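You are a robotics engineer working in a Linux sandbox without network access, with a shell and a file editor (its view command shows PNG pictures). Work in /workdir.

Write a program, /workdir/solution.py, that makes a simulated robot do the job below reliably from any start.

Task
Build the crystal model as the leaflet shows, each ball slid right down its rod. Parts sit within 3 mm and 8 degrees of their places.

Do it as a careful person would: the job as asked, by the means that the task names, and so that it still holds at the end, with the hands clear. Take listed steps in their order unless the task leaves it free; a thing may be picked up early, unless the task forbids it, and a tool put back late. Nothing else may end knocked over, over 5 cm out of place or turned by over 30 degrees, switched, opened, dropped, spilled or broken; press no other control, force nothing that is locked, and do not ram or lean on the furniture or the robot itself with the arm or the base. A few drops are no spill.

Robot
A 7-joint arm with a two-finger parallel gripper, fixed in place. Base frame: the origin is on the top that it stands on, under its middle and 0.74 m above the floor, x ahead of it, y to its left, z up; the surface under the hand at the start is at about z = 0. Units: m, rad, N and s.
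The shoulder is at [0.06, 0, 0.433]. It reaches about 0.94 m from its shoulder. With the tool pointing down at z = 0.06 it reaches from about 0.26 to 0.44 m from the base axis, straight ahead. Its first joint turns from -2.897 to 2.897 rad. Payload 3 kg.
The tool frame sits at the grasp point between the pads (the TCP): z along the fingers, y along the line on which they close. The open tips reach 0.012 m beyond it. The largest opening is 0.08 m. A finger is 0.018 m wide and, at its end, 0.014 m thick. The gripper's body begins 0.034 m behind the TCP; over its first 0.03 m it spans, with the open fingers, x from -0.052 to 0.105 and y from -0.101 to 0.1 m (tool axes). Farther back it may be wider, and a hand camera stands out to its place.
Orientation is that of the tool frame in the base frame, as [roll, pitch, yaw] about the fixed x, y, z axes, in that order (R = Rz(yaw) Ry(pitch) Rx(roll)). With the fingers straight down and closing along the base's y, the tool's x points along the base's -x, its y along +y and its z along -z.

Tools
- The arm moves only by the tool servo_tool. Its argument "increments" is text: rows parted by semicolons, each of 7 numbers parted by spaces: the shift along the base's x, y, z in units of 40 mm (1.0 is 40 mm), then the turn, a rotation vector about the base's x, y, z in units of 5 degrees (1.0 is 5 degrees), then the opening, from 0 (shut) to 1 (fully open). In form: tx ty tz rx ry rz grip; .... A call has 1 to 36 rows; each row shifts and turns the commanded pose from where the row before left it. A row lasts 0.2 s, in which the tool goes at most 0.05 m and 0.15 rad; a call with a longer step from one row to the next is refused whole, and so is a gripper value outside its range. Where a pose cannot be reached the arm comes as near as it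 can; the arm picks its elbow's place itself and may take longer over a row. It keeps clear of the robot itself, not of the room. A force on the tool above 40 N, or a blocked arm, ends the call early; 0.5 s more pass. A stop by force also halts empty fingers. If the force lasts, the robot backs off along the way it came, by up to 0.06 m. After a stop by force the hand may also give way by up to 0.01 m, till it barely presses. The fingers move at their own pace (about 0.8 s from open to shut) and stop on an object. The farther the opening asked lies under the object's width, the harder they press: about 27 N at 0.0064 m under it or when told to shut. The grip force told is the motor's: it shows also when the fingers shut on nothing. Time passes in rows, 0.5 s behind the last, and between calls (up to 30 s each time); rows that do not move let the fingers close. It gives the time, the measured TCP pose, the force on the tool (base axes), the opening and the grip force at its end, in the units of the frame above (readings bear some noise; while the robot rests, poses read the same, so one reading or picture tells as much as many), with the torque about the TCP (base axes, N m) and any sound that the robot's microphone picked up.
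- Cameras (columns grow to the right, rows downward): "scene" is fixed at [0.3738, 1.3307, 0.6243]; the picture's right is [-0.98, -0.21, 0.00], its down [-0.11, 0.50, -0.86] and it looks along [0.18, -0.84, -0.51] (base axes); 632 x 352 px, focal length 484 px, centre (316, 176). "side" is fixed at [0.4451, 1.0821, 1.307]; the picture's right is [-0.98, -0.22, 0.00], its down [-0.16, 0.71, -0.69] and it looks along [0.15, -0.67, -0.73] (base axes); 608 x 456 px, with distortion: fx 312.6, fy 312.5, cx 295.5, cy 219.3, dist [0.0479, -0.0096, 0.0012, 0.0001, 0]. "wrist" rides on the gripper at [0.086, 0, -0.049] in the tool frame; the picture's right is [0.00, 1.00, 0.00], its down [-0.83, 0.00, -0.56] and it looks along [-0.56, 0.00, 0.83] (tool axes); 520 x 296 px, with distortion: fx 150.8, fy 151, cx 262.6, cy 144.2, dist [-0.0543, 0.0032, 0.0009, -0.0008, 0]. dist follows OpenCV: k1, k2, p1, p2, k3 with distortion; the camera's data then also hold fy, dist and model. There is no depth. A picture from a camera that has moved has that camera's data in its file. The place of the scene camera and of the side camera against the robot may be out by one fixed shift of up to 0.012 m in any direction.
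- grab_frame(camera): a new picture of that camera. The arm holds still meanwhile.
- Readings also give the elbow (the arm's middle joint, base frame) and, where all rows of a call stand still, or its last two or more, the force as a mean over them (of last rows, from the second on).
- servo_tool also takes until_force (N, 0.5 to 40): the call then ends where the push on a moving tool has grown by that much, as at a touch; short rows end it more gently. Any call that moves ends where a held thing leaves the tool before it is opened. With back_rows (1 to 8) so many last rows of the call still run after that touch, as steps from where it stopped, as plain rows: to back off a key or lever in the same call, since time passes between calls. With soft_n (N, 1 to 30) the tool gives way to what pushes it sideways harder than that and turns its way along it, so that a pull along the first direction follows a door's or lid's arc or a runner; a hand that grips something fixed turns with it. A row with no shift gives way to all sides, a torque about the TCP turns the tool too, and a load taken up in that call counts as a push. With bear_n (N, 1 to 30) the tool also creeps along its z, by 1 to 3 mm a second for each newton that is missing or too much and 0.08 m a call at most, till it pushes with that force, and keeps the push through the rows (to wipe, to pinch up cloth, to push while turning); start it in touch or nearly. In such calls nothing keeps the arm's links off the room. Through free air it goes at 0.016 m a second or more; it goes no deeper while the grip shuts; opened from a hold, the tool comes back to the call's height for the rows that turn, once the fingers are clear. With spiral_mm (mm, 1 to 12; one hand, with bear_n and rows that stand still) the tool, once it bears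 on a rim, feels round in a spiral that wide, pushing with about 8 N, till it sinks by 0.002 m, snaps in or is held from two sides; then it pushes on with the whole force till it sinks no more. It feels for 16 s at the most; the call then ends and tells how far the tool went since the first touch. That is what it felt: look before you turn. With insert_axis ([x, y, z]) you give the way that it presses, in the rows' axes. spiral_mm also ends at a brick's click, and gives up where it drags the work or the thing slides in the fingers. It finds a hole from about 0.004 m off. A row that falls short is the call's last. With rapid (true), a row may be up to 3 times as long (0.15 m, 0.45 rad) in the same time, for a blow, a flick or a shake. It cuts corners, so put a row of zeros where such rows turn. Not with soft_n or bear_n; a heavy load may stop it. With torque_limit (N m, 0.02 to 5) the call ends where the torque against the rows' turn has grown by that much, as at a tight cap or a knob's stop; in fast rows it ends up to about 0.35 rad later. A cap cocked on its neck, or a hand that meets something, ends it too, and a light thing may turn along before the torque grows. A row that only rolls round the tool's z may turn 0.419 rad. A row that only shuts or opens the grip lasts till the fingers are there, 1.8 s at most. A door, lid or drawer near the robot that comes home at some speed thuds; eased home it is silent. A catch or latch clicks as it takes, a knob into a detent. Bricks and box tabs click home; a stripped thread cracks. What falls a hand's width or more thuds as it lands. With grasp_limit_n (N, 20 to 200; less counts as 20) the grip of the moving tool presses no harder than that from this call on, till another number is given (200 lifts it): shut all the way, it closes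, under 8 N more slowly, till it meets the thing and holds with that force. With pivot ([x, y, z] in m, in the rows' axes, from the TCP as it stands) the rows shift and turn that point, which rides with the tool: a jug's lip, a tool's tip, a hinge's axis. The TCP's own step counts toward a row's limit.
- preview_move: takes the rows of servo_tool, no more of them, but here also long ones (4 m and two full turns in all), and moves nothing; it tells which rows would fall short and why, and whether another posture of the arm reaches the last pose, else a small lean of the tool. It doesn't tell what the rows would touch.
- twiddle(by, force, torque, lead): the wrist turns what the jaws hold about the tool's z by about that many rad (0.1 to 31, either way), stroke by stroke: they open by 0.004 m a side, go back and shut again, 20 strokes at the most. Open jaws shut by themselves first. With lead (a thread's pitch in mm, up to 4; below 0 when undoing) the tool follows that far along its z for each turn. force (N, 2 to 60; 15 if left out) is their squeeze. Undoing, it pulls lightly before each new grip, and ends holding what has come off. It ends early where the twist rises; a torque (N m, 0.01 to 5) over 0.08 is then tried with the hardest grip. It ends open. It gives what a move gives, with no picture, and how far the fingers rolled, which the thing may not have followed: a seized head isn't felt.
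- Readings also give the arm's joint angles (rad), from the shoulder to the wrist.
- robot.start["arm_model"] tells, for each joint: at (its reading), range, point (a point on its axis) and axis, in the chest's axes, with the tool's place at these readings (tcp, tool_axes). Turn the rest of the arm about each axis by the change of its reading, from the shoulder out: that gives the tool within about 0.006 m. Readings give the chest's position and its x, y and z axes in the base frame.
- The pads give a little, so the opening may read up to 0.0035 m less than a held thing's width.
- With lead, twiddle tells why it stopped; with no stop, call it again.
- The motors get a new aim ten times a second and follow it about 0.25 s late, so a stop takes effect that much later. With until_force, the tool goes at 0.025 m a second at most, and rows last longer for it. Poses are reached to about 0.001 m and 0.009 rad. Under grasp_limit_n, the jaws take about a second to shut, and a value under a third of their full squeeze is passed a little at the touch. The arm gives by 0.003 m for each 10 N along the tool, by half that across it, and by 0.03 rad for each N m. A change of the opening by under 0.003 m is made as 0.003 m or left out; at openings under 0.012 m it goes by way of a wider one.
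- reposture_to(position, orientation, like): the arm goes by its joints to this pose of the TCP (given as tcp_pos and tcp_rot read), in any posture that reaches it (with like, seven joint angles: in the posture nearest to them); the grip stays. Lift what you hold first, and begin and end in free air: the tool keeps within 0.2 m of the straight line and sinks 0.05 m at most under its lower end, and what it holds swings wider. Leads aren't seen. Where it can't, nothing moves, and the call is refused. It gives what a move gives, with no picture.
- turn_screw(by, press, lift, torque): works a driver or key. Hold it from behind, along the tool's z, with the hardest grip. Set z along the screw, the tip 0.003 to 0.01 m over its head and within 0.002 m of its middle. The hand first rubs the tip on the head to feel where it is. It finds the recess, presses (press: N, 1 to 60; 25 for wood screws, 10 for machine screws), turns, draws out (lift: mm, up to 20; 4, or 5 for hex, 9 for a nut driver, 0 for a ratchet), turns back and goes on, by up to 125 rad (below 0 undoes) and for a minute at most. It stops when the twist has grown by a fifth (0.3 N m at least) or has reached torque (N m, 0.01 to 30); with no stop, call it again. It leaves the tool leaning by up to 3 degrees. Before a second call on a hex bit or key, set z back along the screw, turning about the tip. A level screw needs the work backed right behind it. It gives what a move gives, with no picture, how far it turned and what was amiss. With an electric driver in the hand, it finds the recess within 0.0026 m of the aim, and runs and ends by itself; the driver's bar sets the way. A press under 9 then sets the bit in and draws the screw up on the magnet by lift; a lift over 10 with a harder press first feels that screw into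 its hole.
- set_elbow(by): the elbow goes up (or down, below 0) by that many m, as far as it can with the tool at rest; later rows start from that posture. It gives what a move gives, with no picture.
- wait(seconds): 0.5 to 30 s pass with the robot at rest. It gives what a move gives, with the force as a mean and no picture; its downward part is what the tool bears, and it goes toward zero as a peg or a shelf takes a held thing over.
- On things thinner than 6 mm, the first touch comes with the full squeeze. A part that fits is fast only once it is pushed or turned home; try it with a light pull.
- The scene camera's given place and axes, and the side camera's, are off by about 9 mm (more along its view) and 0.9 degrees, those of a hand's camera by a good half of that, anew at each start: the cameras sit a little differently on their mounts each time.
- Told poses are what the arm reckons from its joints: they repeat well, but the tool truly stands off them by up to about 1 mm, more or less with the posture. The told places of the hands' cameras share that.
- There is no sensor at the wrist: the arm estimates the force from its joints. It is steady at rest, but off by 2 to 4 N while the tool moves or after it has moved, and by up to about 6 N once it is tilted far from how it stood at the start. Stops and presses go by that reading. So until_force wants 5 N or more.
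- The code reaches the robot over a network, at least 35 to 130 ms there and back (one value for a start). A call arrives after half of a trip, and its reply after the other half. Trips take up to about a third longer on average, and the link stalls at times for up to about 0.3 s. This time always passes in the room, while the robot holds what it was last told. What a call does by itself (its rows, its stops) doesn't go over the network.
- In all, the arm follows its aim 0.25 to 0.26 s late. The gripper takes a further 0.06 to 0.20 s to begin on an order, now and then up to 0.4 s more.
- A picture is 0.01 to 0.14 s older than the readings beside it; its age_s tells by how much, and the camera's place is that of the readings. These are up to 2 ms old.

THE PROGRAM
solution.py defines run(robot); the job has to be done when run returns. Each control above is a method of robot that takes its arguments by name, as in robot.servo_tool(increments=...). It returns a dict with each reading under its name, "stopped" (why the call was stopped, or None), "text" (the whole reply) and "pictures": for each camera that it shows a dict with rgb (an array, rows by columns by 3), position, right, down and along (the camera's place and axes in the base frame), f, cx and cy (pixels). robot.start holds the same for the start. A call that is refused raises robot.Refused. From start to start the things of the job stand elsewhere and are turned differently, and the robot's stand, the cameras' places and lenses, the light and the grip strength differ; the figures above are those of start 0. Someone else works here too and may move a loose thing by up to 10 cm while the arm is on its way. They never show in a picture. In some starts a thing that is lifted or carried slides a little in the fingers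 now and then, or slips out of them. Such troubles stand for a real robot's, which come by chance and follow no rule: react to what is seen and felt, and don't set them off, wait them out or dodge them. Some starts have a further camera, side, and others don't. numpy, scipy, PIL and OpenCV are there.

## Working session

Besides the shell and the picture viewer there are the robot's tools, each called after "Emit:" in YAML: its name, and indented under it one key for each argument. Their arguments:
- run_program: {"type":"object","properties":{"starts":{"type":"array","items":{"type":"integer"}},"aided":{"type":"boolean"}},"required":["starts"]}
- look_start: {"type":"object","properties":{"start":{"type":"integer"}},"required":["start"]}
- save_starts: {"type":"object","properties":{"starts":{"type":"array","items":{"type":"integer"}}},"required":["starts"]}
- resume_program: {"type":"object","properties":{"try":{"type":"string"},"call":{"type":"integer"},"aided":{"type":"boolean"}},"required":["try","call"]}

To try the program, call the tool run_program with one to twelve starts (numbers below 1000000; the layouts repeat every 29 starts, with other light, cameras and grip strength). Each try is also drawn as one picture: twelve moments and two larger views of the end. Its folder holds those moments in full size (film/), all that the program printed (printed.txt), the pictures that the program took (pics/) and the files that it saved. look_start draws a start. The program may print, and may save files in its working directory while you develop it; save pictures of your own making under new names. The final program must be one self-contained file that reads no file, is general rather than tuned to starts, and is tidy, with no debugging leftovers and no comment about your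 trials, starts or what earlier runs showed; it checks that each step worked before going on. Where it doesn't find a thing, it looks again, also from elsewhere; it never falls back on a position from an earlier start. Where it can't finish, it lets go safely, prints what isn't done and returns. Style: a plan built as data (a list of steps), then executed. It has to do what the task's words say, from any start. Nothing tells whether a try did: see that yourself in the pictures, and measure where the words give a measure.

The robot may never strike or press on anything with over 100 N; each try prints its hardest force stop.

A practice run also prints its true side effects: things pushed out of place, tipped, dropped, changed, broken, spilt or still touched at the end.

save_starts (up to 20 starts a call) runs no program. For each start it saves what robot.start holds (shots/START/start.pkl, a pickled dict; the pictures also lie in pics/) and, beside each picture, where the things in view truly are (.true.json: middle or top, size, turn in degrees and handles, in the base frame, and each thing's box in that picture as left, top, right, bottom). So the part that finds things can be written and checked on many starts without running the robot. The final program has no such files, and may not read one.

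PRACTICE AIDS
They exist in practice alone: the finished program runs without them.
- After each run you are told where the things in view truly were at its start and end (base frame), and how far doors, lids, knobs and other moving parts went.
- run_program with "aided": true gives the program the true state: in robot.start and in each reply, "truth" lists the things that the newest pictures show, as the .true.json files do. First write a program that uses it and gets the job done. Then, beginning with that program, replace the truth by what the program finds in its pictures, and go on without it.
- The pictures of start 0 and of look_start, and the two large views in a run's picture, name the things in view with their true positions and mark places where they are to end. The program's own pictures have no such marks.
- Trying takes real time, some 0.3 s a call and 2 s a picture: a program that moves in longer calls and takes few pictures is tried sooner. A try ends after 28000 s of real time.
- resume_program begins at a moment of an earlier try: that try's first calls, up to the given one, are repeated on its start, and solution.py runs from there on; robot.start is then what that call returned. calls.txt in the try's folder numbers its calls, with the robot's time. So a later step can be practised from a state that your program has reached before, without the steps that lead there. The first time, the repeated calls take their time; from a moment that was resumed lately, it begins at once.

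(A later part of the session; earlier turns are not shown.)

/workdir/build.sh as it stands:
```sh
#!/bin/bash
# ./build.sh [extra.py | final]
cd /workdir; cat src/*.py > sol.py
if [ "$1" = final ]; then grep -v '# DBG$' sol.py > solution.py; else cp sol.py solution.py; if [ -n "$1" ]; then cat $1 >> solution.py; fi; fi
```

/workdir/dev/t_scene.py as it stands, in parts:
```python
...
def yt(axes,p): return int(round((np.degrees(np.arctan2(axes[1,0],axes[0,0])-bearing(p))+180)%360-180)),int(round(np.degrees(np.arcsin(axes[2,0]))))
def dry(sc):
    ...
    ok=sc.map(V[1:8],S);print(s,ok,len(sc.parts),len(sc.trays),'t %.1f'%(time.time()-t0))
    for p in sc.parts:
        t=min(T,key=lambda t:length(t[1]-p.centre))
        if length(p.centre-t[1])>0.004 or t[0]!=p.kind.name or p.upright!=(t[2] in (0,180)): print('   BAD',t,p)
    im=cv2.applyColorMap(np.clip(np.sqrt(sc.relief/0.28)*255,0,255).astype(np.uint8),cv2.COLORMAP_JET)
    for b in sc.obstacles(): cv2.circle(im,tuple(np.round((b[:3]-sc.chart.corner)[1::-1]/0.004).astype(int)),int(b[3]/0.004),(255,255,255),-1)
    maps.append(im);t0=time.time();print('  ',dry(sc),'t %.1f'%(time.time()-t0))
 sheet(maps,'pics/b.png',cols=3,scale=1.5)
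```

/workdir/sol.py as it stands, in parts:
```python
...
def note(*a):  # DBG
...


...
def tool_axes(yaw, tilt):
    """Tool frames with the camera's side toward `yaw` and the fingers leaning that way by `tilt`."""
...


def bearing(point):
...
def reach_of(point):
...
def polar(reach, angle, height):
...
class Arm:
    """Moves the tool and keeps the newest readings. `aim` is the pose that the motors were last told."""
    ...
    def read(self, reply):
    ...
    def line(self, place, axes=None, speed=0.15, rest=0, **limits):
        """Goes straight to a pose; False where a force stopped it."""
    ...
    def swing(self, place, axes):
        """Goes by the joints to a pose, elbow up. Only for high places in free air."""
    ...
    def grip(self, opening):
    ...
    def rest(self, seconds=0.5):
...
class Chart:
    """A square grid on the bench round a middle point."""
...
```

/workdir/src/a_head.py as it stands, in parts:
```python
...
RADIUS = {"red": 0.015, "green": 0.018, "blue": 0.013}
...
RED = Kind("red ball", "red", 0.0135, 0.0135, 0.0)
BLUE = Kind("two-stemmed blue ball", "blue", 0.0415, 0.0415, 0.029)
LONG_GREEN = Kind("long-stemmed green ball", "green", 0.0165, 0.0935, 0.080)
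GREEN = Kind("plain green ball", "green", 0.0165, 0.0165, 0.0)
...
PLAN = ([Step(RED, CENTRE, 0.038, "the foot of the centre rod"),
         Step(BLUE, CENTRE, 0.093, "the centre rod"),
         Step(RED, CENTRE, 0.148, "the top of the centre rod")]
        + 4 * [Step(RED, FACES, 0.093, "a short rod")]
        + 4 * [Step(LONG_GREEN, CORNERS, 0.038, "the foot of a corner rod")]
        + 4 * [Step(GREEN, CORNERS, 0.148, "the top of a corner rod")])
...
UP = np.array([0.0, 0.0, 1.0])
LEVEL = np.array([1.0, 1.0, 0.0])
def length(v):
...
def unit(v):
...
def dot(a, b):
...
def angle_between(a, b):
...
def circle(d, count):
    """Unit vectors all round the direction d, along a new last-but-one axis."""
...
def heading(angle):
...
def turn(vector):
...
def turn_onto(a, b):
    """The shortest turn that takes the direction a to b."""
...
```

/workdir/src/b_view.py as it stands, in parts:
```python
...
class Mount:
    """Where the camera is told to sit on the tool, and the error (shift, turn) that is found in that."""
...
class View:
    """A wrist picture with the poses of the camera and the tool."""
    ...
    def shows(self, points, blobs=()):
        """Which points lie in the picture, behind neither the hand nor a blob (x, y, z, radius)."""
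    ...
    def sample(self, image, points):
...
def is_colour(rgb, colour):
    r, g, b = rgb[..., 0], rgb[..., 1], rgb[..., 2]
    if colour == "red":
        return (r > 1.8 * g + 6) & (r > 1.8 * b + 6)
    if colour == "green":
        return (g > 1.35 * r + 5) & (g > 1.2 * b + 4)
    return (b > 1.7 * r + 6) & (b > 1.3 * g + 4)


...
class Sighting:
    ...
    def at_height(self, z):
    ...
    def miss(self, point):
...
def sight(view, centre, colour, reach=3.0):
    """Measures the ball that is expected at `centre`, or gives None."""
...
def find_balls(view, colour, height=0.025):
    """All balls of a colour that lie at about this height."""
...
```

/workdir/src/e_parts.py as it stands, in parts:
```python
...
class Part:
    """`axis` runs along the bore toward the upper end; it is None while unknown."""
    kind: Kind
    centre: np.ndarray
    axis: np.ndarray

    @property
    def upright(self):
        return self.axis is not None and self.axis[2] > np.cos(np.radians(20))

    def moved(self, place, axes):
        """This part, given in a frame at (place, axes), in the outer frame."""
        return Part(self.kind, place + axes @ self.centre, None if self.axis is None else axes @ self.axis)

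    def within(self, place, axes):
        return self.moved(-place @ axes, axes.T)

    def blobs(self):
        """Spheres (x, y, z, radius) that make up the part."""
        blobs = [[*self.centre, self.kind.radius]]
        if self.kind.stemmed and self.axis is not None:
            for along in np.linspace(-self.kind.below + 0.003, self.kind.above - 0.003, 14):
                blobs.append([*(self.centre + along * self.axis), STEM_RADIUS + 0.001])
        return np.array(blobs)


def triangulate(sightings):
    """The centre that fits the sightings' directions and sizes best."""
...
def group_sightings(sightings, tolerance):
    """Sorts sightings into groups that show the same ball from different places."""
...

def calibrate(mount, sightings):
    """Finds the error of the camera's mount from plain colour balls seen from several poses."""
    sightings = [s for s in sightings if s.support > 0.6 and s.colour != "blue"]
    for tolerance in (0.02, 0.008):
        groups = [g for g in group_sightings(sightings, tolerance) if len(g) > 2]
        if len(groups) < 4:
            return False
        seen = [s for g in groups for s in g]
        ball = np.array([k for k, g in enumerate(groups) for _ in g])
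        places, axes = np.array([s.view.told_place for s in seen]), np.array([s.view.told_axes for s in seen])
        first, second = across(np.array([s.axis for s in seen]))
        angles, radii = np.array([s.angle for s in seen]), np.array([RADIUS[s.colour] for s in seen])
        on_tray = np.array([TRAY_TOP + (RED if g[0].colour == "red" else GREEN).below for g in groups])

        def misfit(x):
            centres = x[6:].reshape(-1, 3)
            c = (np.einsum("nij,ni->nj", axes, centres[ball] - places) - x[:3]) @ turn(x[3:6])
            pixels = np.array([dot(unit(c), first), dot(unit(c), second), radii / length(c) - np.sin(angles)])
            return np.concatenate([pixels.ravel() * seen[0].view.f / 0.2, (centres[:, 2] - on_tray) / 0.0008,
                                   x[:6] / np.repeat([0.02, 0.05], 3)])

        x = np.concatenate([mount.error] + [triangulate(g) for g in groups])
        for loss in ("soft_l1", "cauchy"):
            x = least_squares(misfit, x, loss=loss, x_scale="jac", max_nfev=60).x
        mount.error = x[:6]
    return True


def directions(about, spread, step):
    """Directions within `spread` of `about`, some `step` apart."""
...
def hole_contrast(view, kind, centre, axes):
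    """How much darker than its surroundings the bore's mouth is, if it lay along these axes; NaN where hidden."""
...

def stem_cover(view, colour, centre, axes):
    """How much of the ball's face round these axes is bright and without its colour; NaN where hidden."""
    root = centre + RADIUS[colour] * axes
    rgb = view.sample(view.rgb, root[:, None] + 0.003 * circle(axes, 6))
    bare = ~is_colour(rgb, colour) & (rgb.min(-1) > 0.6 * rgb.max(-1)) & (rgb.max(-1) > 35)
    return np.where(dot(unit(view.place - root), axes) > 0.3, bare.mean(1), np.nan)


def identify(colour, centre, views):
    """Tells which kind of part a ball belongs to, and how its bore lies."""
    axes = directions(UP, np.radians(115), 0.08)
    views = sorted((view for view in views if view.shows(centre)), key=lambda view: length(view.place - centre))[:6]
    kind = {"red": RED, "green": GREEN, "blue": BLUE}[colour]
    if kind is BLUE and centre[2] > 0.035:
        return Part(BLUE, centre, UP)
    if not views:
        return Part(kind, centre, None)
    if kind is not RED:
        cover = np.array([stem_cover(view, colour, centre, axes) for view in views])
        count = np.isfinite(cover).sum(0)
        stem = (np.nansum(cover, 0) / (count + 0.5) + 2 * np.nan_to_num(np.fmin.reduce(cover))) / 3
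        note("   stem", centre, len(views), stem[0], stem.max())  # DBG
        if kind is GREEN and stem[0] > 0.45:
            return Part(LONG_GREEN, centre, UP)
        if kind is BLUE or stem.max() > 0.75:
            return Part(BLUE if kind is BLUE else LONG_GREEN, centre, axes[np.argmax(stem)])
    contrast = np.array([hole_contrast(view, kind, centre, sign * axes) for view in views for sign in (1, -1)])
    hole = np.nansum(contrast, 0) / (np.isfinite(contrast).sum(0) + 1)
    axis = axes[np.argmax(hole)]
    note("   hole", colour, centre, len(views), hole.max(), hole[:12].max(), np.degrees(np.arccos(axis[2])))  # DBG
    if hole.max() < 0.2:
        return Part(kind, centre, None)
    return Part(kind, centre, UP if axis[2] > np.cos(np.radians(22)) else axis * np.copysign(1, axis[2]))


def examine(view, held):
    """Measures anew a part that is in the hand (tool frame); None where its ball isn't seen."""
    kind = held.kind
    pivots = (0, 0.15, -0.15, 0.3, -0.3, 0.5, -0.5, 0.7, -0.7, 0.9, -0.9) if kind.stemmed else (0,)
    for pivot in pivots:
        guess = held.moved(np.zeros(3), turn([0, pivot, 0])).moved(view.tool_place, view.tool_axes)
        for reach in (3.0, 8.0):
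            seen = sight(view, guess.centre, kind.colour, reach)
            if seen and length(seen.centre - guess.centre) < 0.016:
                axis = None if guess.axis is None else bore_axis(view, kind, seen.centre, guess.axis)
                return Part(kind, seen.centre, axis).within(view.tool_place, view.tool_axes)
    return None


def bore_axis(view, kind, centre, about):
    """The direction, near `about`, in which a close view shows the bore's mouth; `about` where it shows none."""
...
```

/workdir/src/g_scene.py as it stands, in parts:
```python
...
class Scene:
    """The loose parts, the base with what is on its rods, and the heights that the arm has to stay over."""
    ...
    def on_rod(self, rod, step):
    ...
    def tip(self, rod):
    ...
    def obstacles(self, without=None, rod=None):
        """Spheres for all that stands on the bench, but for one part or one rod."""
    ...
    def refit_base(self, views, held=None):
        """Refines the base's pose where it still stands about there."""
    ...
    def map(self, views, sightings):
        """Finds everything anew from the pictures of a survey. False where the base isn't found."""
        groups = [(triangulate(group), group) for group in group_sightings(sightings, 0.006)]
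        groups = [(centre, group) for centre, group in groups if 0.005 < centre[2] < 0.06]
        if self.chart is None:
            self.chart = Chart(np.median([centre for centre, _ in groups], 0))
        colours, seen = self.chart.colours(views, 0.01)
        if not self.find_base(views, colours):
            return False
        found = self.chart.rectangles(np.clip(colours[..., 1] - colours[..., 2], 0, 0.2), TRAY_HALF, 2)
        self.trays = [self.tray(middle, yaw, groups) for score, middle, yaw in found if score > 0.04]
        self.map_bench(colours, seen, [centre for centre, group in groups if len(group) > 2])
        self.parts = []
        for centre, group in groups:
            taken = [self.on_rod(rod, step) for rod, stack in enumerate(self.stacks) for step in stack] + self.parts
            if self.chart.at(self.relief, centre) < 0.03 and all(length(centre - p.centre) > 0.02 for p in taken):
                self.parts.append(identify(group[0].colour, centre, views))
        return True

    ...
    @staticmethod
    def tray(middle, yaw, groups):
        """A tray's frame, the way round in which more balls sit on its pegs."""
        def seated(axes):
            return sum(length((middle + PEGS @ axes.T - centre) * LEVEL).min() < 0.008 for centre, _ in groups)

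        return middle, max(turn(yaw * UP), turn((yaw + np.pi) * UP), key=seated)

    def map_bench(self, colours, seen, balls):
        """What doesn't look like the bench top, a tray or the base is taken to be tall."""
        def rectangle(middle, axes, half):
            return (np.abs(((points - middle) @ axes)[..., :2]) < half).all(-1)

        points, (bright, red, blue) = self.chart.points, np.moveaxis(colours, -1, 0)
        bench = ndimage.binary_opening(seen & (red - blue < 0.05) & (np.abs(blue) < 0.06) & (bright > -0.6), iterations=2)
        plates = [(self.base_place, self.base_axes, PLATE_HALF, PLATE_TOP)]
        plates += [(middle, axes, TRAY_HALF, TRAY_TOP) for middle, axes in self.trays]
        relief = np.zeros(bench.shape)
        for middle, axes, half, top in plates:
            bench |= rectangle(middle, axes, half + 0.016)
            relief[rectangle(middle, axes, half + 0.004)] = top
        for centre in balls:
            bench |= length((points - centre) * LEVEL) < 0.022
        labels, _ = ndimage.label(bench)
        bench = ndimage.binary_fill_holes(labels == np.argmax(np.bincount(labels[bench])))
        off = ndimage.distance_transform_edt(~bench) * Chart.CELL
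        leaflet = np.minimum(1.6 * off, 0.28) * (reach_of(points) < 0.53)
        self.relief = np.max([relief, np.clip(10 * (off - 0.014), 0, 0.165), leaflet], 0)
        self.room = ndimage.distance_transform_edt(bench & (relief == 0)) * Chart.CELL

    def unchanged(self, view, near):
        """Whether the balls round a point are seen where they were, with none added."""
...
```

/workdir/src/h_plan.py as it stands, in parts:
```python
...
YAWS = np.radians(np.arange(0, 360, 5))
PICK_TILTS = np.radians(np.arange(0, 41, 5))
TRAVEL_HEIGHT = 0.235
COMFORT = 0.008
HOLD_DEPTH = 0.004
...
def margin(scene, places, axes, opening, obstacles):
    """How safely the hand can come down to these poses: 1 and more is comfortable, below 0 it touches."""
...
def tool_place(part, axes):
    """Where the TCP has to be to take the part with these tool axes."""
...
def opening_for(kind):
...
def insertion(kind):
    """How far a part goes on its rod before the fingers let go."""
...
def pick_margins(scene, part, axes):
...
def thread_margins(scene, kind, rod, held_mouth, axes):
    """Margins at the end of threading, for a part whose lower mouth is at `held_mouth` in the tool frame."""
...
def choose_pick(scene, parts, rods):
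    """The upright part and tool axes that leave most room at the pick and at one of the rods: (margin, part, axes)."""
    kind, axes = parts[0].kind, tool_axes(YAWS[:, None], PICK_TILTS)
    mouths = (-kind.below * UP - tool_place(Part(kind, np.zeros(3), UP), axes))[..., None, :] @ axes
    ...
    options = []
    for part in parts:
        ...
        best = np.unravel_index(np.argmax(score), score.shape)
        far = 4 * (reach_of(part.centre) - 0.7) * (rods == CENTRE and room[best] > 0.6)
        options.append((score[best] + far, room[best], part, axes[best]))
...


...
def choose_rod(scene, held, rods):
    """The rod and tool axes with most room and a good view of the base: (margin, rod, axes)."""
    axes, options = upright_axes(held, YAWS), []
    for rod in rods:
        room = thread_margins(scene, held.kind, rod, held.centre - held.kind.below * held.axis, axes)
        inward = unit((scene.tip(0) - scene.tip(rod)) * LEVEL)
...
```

View /workdir/pics/b.png

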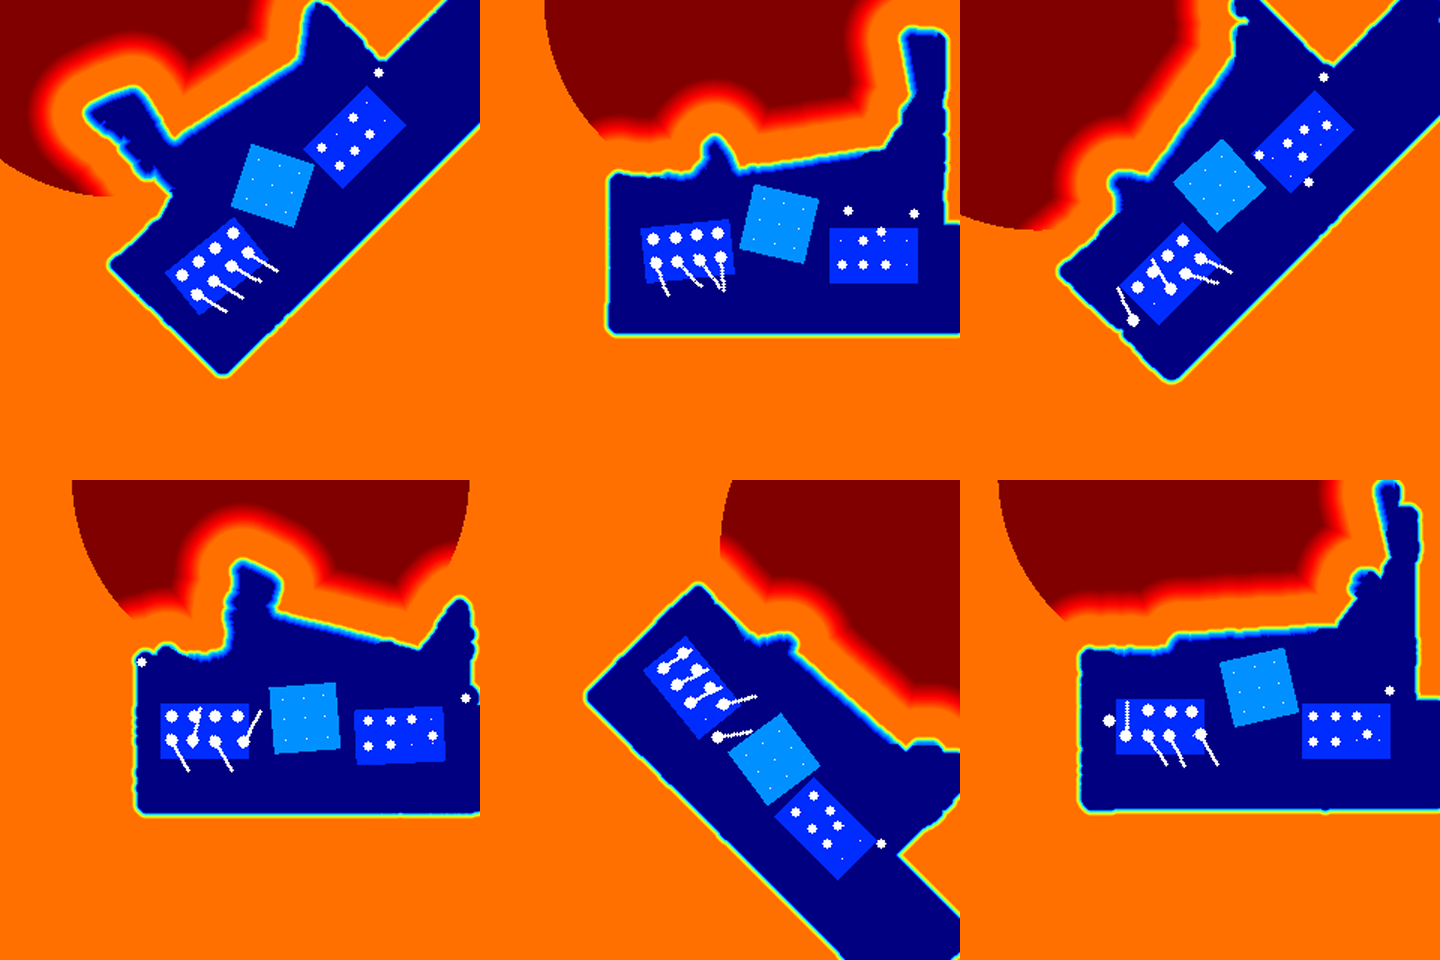

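```bash
cd /workdir; cat > dev/ed.py <<'E'
def sub(f,a,b):
    s=open('/workdir/src/'+f).read(); assert s.count(a)==1,(f,s.count(a),a); open('/workdir/src/'+f,'w').write(s.replace(a,b))
def swap(f,start,end,new):
    s=open('/workdir/src/'+f).read(); i=s.index(start); j=s.index(end,i+1) if end else len(s); open('/workdir/src/'+f,'w').write(s[:i]+new+s[j:])
E
python - <<'E'
import sys;sys.path.insert(0,'dev')
from ed import *
sub('b_view.py','(b > 1.7 * r + 6) & (b > 1.3 * g + 4)','(b > 1.7 * r + 6) & (b > 1.5 * g + 4)')
swap('e_parts.py','def stem_cover','def examine','''def stem_cover(view, colour, centre, axes):
    """How much of the ball's face round these axes is bright and without its colour; NaN where hidden."""
    root = centre + RADIUS[colour] * axes
    rgb = view.sample(view.rgb, root[:, None] + 0.003 * circle(axes, 6))
    bare = ~is_colour(rgb, colour) & (rgb.min(-1) > 0.6 * rgb.max(-1)) & (rgb.max(-1) > 35)
    return np.where(dot(unit(view.place - root), axes) > 0.6, bare.mean(1), np.nan)


def identify(colour, centre, views):
    """Tells which kind of part a ball belongs to, and how its bore lies."""
    axes = directions(UP, np.radians(115), 0.08)
    views = sorted((view for view in views if view.shows(centre)), key=lambda view: length(view.place - centre))[:6]
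    kind = {"red": RED, "green": GREEN, "blue": BLUE}[colour]
    if kind is BLUE and centre[2] > 0.035:
        return Part(BLUE, centre, UP)
    if not views:
        return Part(kind, centre, None)
    cover = np.array([stem_cover(view, colour, centre, axes) for view in views])
    stem = (np.nansum(cover, 0) / (np.isfinite(cover).sum(0) + 0.5) + 2 * np.nan_to_num(np.fmin.reduce(cover))) / 3
    contrast = np.array([hole_contrast(view, kind, centre, sign * axes) for view in views for sign in (1, -1)])
    hole = np.nansum(contrast, 0) / (np.isfinite(contrast).sum(0) + 1)
    axis = axes[np.argmax(hole)]
    note("   id", colour, centre, len(views), "stem", stem[0], stem.max(), "hole", hole.max(), hole[:12].max(), np.degrees(np.arccos(axis[2])))  # DBG
    if kind is GREEN and stem[0] > 0.45:
        return Part(LONG_GREEN, centre, UP)
    if kind is not BLUE and hole.max() > 0.2 and axis[2] > np.cos(np.radians(22)):
        return Part(kind, centre, UP)
    if kind is BLUE or kind is GREEN and stem.max() > 0.75:
        return Part(BLUE if kind is BLUE else LONG_GREEN, centre, axes[np.argmax(stem)])
    return Part(kind, centre, axis if hole.max() > 0.2 else None)


''')
sub('e_parts.py','def calibrate(','''def locate_balls(views, sightings):
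    """Colours and centres of the balls on the bench that several views agree on, the surest first."""
    guesses = [(group[0].colour, triangulate(group)) for group in group_sightings(sightings, 0.006)]
    guesses += [(seen.colour, seen.centre) for seen in sightings if seen.colour == "blue"]
    found = []
    for colour, centre in guesses:
        if any(length(centre - other) < 0.015 for _, _, other in found):
            continue
        for tolerance in (0.012, 0.004):
            group = [seen for seen in (sight(view, centre, colour) for view in views)
                     if seen and seen.miss(centre) < tolerance and abs(length(centre - seen.view.place) / seen.distance - 1) < 0.15]
            centre = triangulate(group) if group else centre
        support = sum(seen.support for seen in group)
        if support > 1.3 and 0.006 < centre[2] < 0.06:
            found.append((support, colour, centre))
    note("   support", [(c[0], round(float(s), 1)) for s, c, _ in found])  # DBG
    return [ball[1:] for ball in sorted(found, key=lambda ball: -ball[0])]


def calibrate(''')
sub('g_scene.py','''        groups = [(triangulate(group), group) for group in group_sightings(sightings, 0.006)]
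        groups = [(centre, group) for centre, group in groups if 0.005 < centre[2] < 0.06]
        if self.chart is None:
            self.chart = Chart(np.median([centre for centre, _ in groups], 0))
''','''        balls = locate_balls(views, sightings)
        centres = [centre for _, centre in balls]
        if self.chart is None:
            self.chart = Chart(np.median(centres, 0))
''')
sub('g_scene.py','self.tray(middle, yaw, groups)','self.tray(middle, yaw, centres)')
sub('g_scene.py','[centre for centre, group in groups if len(group) > 2]','centres')
sub('g_scene.py','for centre, group in groups:\n            taken','for colour, centre in balls:\n            taken')
sub('g_scene.py','identify(group[0].colour,','identify(colour,')
sub('g_scene.py','def tray(middle, yaw, groups)','def tray(middle, yaw, centres)')
sub('g_scene.py','for centre, _ in groups)','for centre in centres)')
sub('g_scene.py','bench = ndimage.binary_opening(seen & (red - blue < 0.05) & (np.abs(blue) < 0.06) & (bright > -0.6), iterations=2)','''bench = seen & (reach_of(points) > 0.45) & (red - blue < 0.045) & (np.abs(blue) < 0.06) & (bright > -0.6)
        bench = ndimage.binary_opening(bench, iterations=2)''')
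sub('h_plan.py','room[best] > 0.6','room[best] > 0.35')
E
cat >> src/h_plan.py <<'E'


def free_spots(scene, part):
    """Places on the bare bench, well within reach and away from everything else."""
    points, room = scene.chart.points[::8, ::8].reshape(-1, 3), scene.room[::8, ::8].ravel()
    for other in scene.parts:
        if other is not part:
            room = np.minimum(room, length((points - other.centre) * LEVEL) - 0.025)
    score = np.minimum(room, 0.06) - np.maximum(np.abs(reach_of(points) - 0.64) - 0.09, 0)
    score -= 0.02 * length(points - part.centre)
    best = np.argsort(-score)[:20]
    return points[best[score[best] > score.max() - 0.02]]


def set_down_margins(scene, part, held, spots, axes):
    """Margins (spot, axes) for putting a held part on the bench, and the TCP's places for it."""
    axis = axes @ held.axis if held.axis is not None else heading(np.zeros(len(axes)))
    height = np.where(np.abs(axis[:, 2]) > 0.9, part.kind.below, part.kind.radius) + 0.0015
    places = spots[:, None] + height[:, None] * UP - axes @ held.centre
    axes = np.broadcast_to(axes, places.shape + (3,))
    return margin(scene, places, axes, opening_for(part.kind), scene.obstacles(without=part)), places


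def choose_carry(scene, part):
    """Tool axes to take a part as it is to a handier spot: (margin, axes, place to set down, axes there)."""
    spots, yaws = free_spots(scene, part), YAWS[::2]
    axes = tool_axes(yaws[:, None], PICK_TILTS)
    at_pick = np.minimum(pick_margins(scene, part, axes), 1)
    plain = Part(part.kind, HOLD_DEPTH * UP, None)
    onward = np.ones((len(spots), len(yaws)))
    if not part.upright:
        turning = [set_down_margins(scene, part, plain, spots, tool_axes(yaws, tilt))[0] for tilt in TURN_TILTS[[0, -1]]]
        onward = np.minimum(turning[0], turning[1].max())
        onward = np.maximum(onward, np.roll(onward, len(yaws) // 2, 1))
    options = []
    for k in np.argsort(-(at_pick - 0.1 * PICK_TILTS), axis=None)[:12]:
        pick = axes.reshape(-1, 3, 3)[k]
        held, turned = part.within(tool_place(part, pick), pick), turn(yaws[:, None] * UP) @ pick
        room, places = set_down_margins(scene, part, held, spots, turned)
        lie = 0 if part.axis is None else round(np.arctan2(part.axis[1], part.axis[0]) / yaws[1])
        room = np.minimum(np.minimum(room, np.roll(onward, -lie, 1)), at_pick.ravel()[k] + 0.01 * room)
        spot, yaw = np.unravel_index(np.argmax(room), room.shape)
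        options.append((room[spot, yaw], pick, places[spot, yaw], turned[yaw]))
    return max(options, key=lambda option: option[0])


def choose_turn(scene, part):
    """Tool axes to take a lying part and stand it up, in the form of choose_carry."""
    spots, yaws = free_spots(scene, part), YAWS[::2]
    options = [(-np.inf, None, None, None)]
    for yaw in np.arctan2(part.axis[1], part.axis[0]) + np.array([0, np.pi]):
        for tilt, room in zip(TURN_TILTS, pick_margins(scene, part, tool_axes(yaw, TURN_TILTS))):
            pick = tool_axes(yaw, tilt)
            held = part.within(tool_place(part, pick), pick)
            for end in (held.axis, -held.axis):
                wanted = np.arctan2(end[0], -end[2])
                reached = np.clip(wanted, TURN_TILTS[0], TURN_TILTS[-1])
                if room > 0 and abs(wanted - reached) < np.radians(18):
                    turned = tool_axes(yaws, reached)
                    there, places = set_down_margins(scene, part, held, spots, turned)
                    spot, k = np.unravel_index(np.argmax(there), there.shape)
                    score = min(room, there[spot, k], 0.8) - 0.5 * abs(wanted - reached)
                    options.append((score, pick, places[spot, k], turned[k]))
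    return max(options, key=lambda option: option[0])
E
sed -i 's/^TRAVEL_HEIGHT = 0.235/TURN_TILTS = np.radians(np.arange(-26, 50, 5))\nTRAVEL_HEIGHT = 0.235/' src/h_plan.py
cat > src/i_job.py <<'E'


# ---------------------------------------------------------------- the work

# (reach, bearing from the work's middle, height, camera's side from outward, tilt), angles in degrees
SURVEY = [(0.55, 0, 0.42, -180, 0), (0.62, -22, 0.33, -205, 10), (0.62, 22, 0.33, -155, 10),
          (0.70, 22, 0.28, -75, 20), (0.70, -22, 0.28, -85, 15), (0.73, -22, 0.28, 0, 25),
          (0.70, 0, 0.30, 0, 25), (0.73, 24, 0.28, 5, 25)]
# Shifts (camera's side, closing line) of the aim at one try after another to get on a rod.
FEELERS = [(0, 0), (0, 0), (0.001, 0), (-0.001, 0), (0, 0.001), (0, -0.001), (0.002, 0), (-0.002, 0)]


class Trouble(Exception):
    """Things aren't as they were thought to be; a new look at the bench may help."""


class GivenUp(Exception):
    """The job can't go on."""


class Builder:
    def __init__(self, robot):
        self.robot, self.arm, self.mount, self.scene = robot, Arm(robot), Mount(robot.start), Scene()
        self.held = None
        self.middle = None

    # -- looking

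    def look(self):
        reply = self.robot.grab_frame(camera="wrist")
        view = View(reply["pictures"]["wrist"], self.mount)
        self.truth = reply.get("truth", [])  # DBG
        self.shots = getattr(self, "shots", 0) + 1  # DBG
        return view

    def true(self, part):  # DBG
        near = [t for t in self.truth if t["name"] == part.kind.name]  # DBG
        if near:  # DBG
            shift = (part.kind.above - part.kind.below) / 2 * (UP if part.axis is None else part.axis)  # DBG
            t = min(near, key=lambda t: length(t["centre"] - part.centre - shift))  # DBG
            return "true err %s tilt %s" % (np.round((part.centre + shift - t["centre"]) * 1000, 1), t["tilt"])  # DBG
        return ""  # DBG

    def find_work(self):
        """The bearing of the work: between the red and the green balls."""
        first = bearing(self.arm.place)
        for angle in (first, 0, 1, -1, 2, -2):
            self.travel(polar(0.5, angle, 0.42), tool_axes(angle + np.pi, 0.0))
            view = self.look()
            seen = [[bearing(s.at_height(0.022)) for s in find_balls(view, colour) if reach_of(s.at_height(0.022)) > 0.55]
                    for colour in ("red", "green")]
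            if min(map(len, seen)) >= 2:
                return (np.median(seen[0]) + np.median(seen[1])) / 2
        raise GivenUp("the kit wasn't found")

    def survey(self):
        """Looks the bench over from all round and finds everything anew."""
        first = self.scene.chart is None
        if self.middle is None:
            self.middle = self.find_work()
        for shift in (0, 0.2, -0.2):
            views = []
            for reach, side, height, yaw, tilt in SURVEY:
                angle = self.middle + shift + np.radians(side)
                self.travel(polar(reach, angle, height), tool_axes(angle + np.radians(yaw), np.radians(tilt)))
                views.append(self.look())
            sightings = [seen for view in views for colour, height in (("red", 0.02), ("green", 0.023), ("blue", 0.04))
                         for seen in find_balls(view, colour, height)]
            if (not first or calibrate(self.mount, sightings)) and self.scene.map(views, sightings):
                note("survey", self.mount.error, [p.kind.name[0] + ("" if p.upright else "?") for p in self.scene.parts], len(self.scene.trays))  # DBG
                self.middle = bearing(self.scene.base_place)
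                return
        raise GivenUp("the model's base wasn't found")

    def look_round(self, part):
        """Looks at a ball from several sides, low and close, to tell how its bore lies."""
        views, out = [], bearing(part.centre)
        for yaw in np.radians([-180, -120, -60, 0]) + out:
            axes = tool_axes(yaw, np.radians([-10, 0, 10, 20])[:, None] + np.zeros(5))
            places = part.centre + np.linspace(0, 0.06, 5)[:, None] * heading(yaw) + 0.05 * UP
            for rise in (0, 0.04, 0.08, 0.14):
                room = margin(self.scene, np.broadcast_to(places + rise * UP, (4, 5, 3)), axes, self.arm.opening,
                              self.scene.obstacles())
                if room.max() > 1:
                    tilt, far = np.unravel_index(np.argmax((room > 1) * (10 - np.abs(np.arange(5) - 2))), room.shape)
                    self.travel(places[far] + rise * UP, axes[tilt, far])
                    self.descend(places[far] + rise * UP)
                    views.append(self.look())
                    break
        seen = [s for s in (sight(view, part.centre, part.kind.colour, 5.0) for view in views) if s]
        if not seen:
            raise Trouble(f"a {part.kind.name} has gone")
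        found = identify(part.kind.colour, triangulate(seen), views)
        part.kind, part.centre, part.axis = found.kind, found.centre, found.axis

    # -- moving

    def clear_height(self):
        return TRAVEL_HEIGHT + (length(self.held.centre) + self.held.kind.below if self.held else 0.015)

    def rise(self):
        aim = self.arm.aim[0]
        if aim[2] < self.clear_height() - 0.001 and not self.arm.line(aim * LEVEL + self.clear_height() * UP):
            raise Trouble("the way up was blocked")

    def travel(self, place, axes):
        """Goes over the rods to a place above this one."""
        self.rise()
        if not self.arm.swing(place * LEVEL + max(place[2], self.clear_height()) * UP, axes):
            raise Trouble("the arm was stopped on its way")
        self.arm.rest()

    def descend(self, place, axes=None, gently=False):
        limits = {"speed": 0.025, "until_force": 9} if gently else {"speed": 0.1}
        if not self.arm.line(place, axes, rest=3, **limits):
            raise Trouble("the way down was blocked")

    # -- handling

    def holding(self):
        return -0.0055 < self.arm.width - self.held.kind.width < 0.003

    def take(self, part, axes, room):
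        """Picks a part up; it is measured twice on the way down."""
        kind = part.kind
        self.travel(tool_place(part, axes), axes)
        high = self.look()
        if not self.scene.unchanged(high, part.centre):
            raise Trouble("the parts have been moved")
        self.arm.opening = opening_for(kind)
        self.descend(tool_place(part, axes) + 0.035 * UP, gently=room < 0.6)
        low = self.look()
        seen = [s for s in (sight(view, part.centre, kind.colour, 4.0) for view in (high, low)) if s]
        if not seen or seen[-1].view is not low or length(triangulate(seen) - part.centre) > 0.006:
            raise Trouble(f"the {kind.name} isn't where it was")
        note("  low", (triangulate(seen) - part.centre) * 1000, (seen[-1].centre - part.centre) * 1000, [round(float(s.support), 2) for s in seen], "#", self.shots)  # DBG
        part.centre = triangulate(seen)
        note("   ", self.true(part), "axis", np.degrees(bore_axis(low, kind, part.centre, UP) @ tool_axes(np.arctan2(axes[1, 0], axes[0, 0]), 0.0))[:2])  # DBG
        place = tool_place(part, axes)
        self.arm.line(place + 0.026 * UP, speed=0.04)
        if not self.arm.line(place, speed=0.025, rest=2, until_force=8) and length(self.arm.place - place) > 0.004:
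            raise Trouble(f"the fingers met something beside the {kind.name}")
        note("    at", (self.arm.place - place) * 1000, self.arm.reply["stopped"] or "")  # DBG
        self.held = part.within(self.arm.place, self.arm.axes)
        self.arm.grip(0.0)
        if not self.holding():
            self.held = None
            self.arm.grip(opening_for(kind))
            raise Trouble(f"the {kind.name} wasn't caught")
        self.scene.parts.remove(part)
        self.arm.line(self.arm.aim[0] + 0.024 * UP, speed=0.04)
        note("    got", self.arm.width, self.arm.force, self.arm.reply["stopped"] or "")  # DBG

    def check_held(self, view):
        """Measures the part in the hand anew; gives how far its lower end has shifted."""
        before = self.held
        now = examine(view, before) if self.holding() else None
        if now is None:
            raise Trouble(f"the {before.kind.name} has slipped")
        self.held = now
        note("   held", now.centre * 1000, "moved", (now.centre - before.centre) * 1000, "lean", np.degrees((view.tool_axes @ now.axis)[:2] @ unit(view.tool_axes[:2, :2].T).T).round(1) if now.axis is not None else None, self.true(now.moved(view.tool_place, view.tool_axes)), "#", self.shots)  # DBG
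        return length(now.mouth - before.mouth) if now.axis is not None else 0.0

    def let_go(self):
        self.arm.grip(opening_for(self.held.kind) + 0.001)
        self.held = None

    def shift(self, part, room, axes, place, turned):
        """Takes a part and sets it down on the bench."""
        note("shift", part.kind.name, part.centre, part.axis, room, place, np.degrees(np.arcsin([axes[2, 0], turned[2, 0]])))  # DBG
        self.take(part, axes, room)
        self.travel(place, turned)
        self.check_held(self.look())
        self.descend(place + 0.02 * UP, gently=room < 0.6)
        self.arm.line(place, speed=0.02, rest=1, until_force=6)
        put = self.held.moved(self.arm.place, self.arm.axes)
        self.let_go()
        self.arm.rest(1.0)
        self.arm.line(self.arm.aim[0] + 0.03 * UP, speed=0.04)
        self.scene.parts.append(put)
        self.look_round(put)
        note("   put", put.centre, put.axis, self.true(put))  # DBG

    def fetch(self, step, rods):
        """Gets an upright part of the step's kind into the hand, held so that it can go on one of the rods."""
        for _ in range(6):
            parts = [part for part in self.scene.parts if part.kind is step.kind]
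            if not parts:
                raise Trouble(f"no {step.kind.name} is in sight")
            upright = [part for part in parts if part.upright]
            if upright:
                room, part, axes = choose_pick(self.scene, upright, rods)
                note("pick", step.kind.name, part.centre, "r", reach_of(part.centre), "room", room, "tilt", np.degrees(np.arcsin(axes[2, 0])), "t", self.arm.reply["time_s"])  # DBG
                if room < 0.45:
                    carry = choose_carry(self.scene, part)
                    if carry[0] > room + 0.1:
                        self.shift(part, *carry)
                        continue
                return self.take(part, axes, room)
            part = parts[0]
            self.look_round(part)
            if not part.upright:
                move = choose_turn(self.scene, part) if part.axis is not None else (-np.inf,)
                self.shift(part, *(move if move[0] > 0.25 else choose_carry(self.scene, part)))
        raise Trouble(f"the {step.kind.name} couldn't be stood up")

    def over_rod(self, rod, axes):
        """The pose in which the held part's lower end is on the rod's tip."""
        lean = axes @ self.held.axis
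        if angle_between(lean, UP) > np.radians(2 if self.held.kind.stemmed else 4):
            axes = turn_onto(lean, UP) @ axes
        return self.scene.tip(rod) - axes @ self.held.mouth, axes

    def approach(self, rods):
        """Brings the held part over one of the rods; gives the rod and the view from there."""
        for _ in range(4):
            room, rod, axes = choose_rod(self.scene, self.held, rods)
            note("  rod", rod, room)  # DBG
            self.travel(*self.over_rod(rod, axes))
            view = self.look()
            self.check_held(view)
            if not self.scene.refit_base([view], self.held):
                self.survey()
                continue
            axes = self.over_rod(rod, axes)[1]
            if thread_margins(self.scene, self.held.kind, rod, self.held.mouth, axes) > min(room, 1) - 0.25:
                return rod, view
        raise Trouble("no clear way to the rod was found")

    def thread(self, rods):
        """Lowers the held part on to one of the rods and lets it slide; gives the rod."""
        rod, high = self.approach(rods)
        depth = insertion(self.held.kind)
        for feeler in FEELERS:
            place, axes = self.over_rod(rod, self.arm.aim[1])
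            self.descend(place + 0.012 * UP, axes)
            view = self.look()
            self.check_held(view)
            if not self.scene.refit_base([high, view], self.held):
                raise Trouble("the base has been moved")
            place, axes = self.over_rod(rod, axes)
            place = place + unit(axes[:, :2].T * LEVEL).T @ feeler
            self.arm.line(place + 0.003 * UP, axes, speed=0.02, rest=1)
            note("    over", (self.arm.place - place) * 1000)  # DBG
            self.arm.line(place - depth * UP, speed=0.015, until_force=6)
            sunk = place[2] - self.arm.place[2]
            note("    in", (self.arm.place - place) * 1000, self.arm.force, self.arm.reply["stopped"] or "")  # DBG
            moved = self.check_held(self.look())
            if sunk > 0.65 * depth and moved < 0.004:
                self.let_go()
                return rod
            note("    RETRY")  # DBG
            self.arm.line(self.arm.aim[0] + (sunk + 0.01) * UP, speed=0.03)
        raise Trouble("the part wouldn't go on its rod")

    def seated(self, rod, step):
        """Whether the part is seen right down its rod."""
        wanted = self.scene.on_rod(rod, step)
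        self.arm.line(self.arm.aim[0] + 0.04 * UP, speed=0.08, rest=2)
        for k in range(5):
            if k:
                yaw = bearing(wanted.centre) - k * np.pi / 2 + np.pi / 4
                self.travel(wanted.centre + 0.03 * heading(yaw), tool_axes(yaw, 0.0))
            seen = sight(self.look(), wanted.centre, step.kind.colour)
            note("  seat", k, seen and ((seen.centre - wanted.centre) * 1000, round(float(seen.miss(wanted.centre)) * 1000, 1), seen.support), self.true(wanted), "#", self.shots)  # DBG
            if seen and seen.miss(wanted.centre) < 0.003 and length(seen.centre - wanted.centre) < 0.008:
                return True
        return False

    def do(self, step):
        """Puts one part on the model."""
        rods = tuple(rod for rod in step.rods if step not in self.scene.stacks[rod])
        for _ in range(6):
            try:
                if self.held is None:
                    self.fetch(step, rods)
                rod = self.thread(rods)
                if not self.seated(rod, step):
                    raise Trouble(f"the {step.kind.name} isn't down its rod")
                self.scene.stacks[rod].append(step)
                return
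            except Trouble as trouble:
                print(f"Looking again: {trouble}.")
                note("TROUBLE", trouble, self.arm.reply["stopped"], self.arm.width, self.arm.reply["time_s"], "#", self.shots)  # DBG
                if self.held and not self.holding():
                    self.held = None
                self.survey()
        raise GivenUp(f"the {step.kind.name} couldn't be put on {step.where}")


def run(robot):
    builder, done = Builder(robot), 0
    try:
        builder.survey()
        for step in PLAN:
            builder.do(step)
            done += 1
        builder.rise()
        print("The model is built.")
    except (GivenUp, Trouble, robot.Refused) as reason:
        print(f"Stopped: {reason}. Not done:", "; ".join(f"{s.kind.name} on {s.where}" for s in PLAN[done:]))
E
python - <<'E'
import sys;sys.path.insert(0,'dev')
from ed import *
sub('e_parts.py','''    def moved(self''','''    @property
    def mouth(self):
        return self.centre - self.kind.below * self.axis

    def moved(self''')
sub('h_plan.py','held.centre - held.kind.below * held.axis','held.mouth')
s=open('dev/t_scene.py').read()
s=s.replace("print('   BAD',t,p)","print('   BAD',t[0],t[2],p.kind.name,p.centre,p.axis)").replace("print('  ',dry(sc),'t %.1f'%(time.time()-t0))","""
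    for p in sc.parts:
        if not p.upright:
            t0=time.time();c=choose_carry(sc,p);print('  carry',c[0],yt(c[1],p.centre),c[2],yt(c[3],c[2]),'%.1f'%(time.time()-t0))
            for h in range(0,180,30):
                p.axis=heading(np.radians(h))*0.985+0.17*UP;c=choose_turn(sc,p);print('  turn',h,'%.2f'%c[0],c[1] is not None and (yt(c[1],p.centre),yt(c[3],c[2])),'carry %.2f'%choose_carry(sc,p)[0],end='')
            print()
    print('  ',dry(sc).split(' | ')[-4:])""")
open('dev/t_scene.py','w').write(s)
E
./build.sh; python dev/t_scene.py
```

```text
0 True 15 2 t 6.2
   BAD red ball 0 red ball [0.26  0.7   0.013] None
  carry 0.8194741885676243 (56, 20) [0.272 0.576 0.02 ] (-160, 20) 2.4
  turn 0 0.67 ((-74, -16), (115, 49)) carry 0.82  turn 30 0.13 ((-44, -16), (115, 49)) carry 0.82  turn 60 -inf False carry 0.82  turn 90 -inf False carry 0.82  turn 120 -inf False carry 0.82  turn 150 -inf False carry 0.82
   ['p r0.78 (-33, 15) 1.7>-111 3.5', 'p r0.77 (68, 15) 1.4>82 3.2', 'p r0.80 (-29, 25) 1.7>-66 2.0', 'p r0.82 (0, 25) 1.2>112 2.1']
2 True 15 2 t 5.6
   ['p r0.73 (74, 15) 2.1>-162 3.5', 'p r0.71 (79, 15) 2.0>-76 3.0', 'p r0.75 (73, 15) 2.0>117 3.5', 'p r0.70 (75, 15) 2.0>64 2.1']
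13 True 15 2 t 5.8
   BAD plain green ball 101 long-stemmed green ball [0.83  0.252 0.016] [-0.523 -0.643  0.559]
  carry -0.36834339294900076 (-88, 30) [0.172 0.572 0.067] (-179, 30) 2.4
  turn 0 -inf False carry -7.11  turn 30 -inf False carry -7.51  turn 60 -inf False carry -4.06  turn 90 -inf False carry 0.22  turn 120 -inf False carry 0.28  turn 150 -inf False carry -0.12
   ['p r0.74 (-76, 15) 2.2>-61 2.4', 'p r0.76 (-61, 15) 2.1>130 3.7', 'p r0.77 (-27, 15) 2.1>-149 3.1', 'MISSING']
24 True 15 2 t 6.5
  carry -0.4627466985179851 (39, 40) [0.586 0.408 0.02 ] (92, 40) 2.7
  turn 0 -inf False carry -0.46  turn 30 -inf False carry -0.46  turn 60 -inf False carry -0.46  turn 90 -inf False carry -0.46  turn 120 -inf False carry -0.46  turn 150 -inf False carry -0.46
   ['p r0.73 (71, 15) 2.2>-142 2.6', 'p r0.75 (-64, 15) 2.1>-54 2.2', 'p r0.72 (82, 15) 2.1>137 3.2', 'p r0.71 (71, 15) 2.0>62 2.0']
9 True 15 2 t 6.0
   ['p r0.75 (-50, 15) 2.4>-72 3.2', 'p r0.74 (-79, 15) 2.3>120 2.9', 'p r0.74 (75, 15) 2.2>67 2.8', 'p r0.74 (72, 15) 1.7>-98 2.1']
23 True 15 2 t 5.6
  carry 0.49469636821533863 (69, 30) [0.562 0.429 0.02 ] (-130, 30) 1.5
  turn 0 -inf False carry 0.49  turn 30 -inf False carry 0.49  turn 60 -inf False carry 0.49  turn 90 -inf False carry 0.49  turn 120 -inf False carry 0.49  turn 150 -inf False carry 0.49
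   ['p r0.71 (71, 15) 2.1>139 3.8', 'p r0.70 (79, 15) 2.1>-141 3.8', 'p r0.71 (70, 15) 2.1>-62 2.1', 'p r0.73 (70, 15) 2.0>64 2.1']
```

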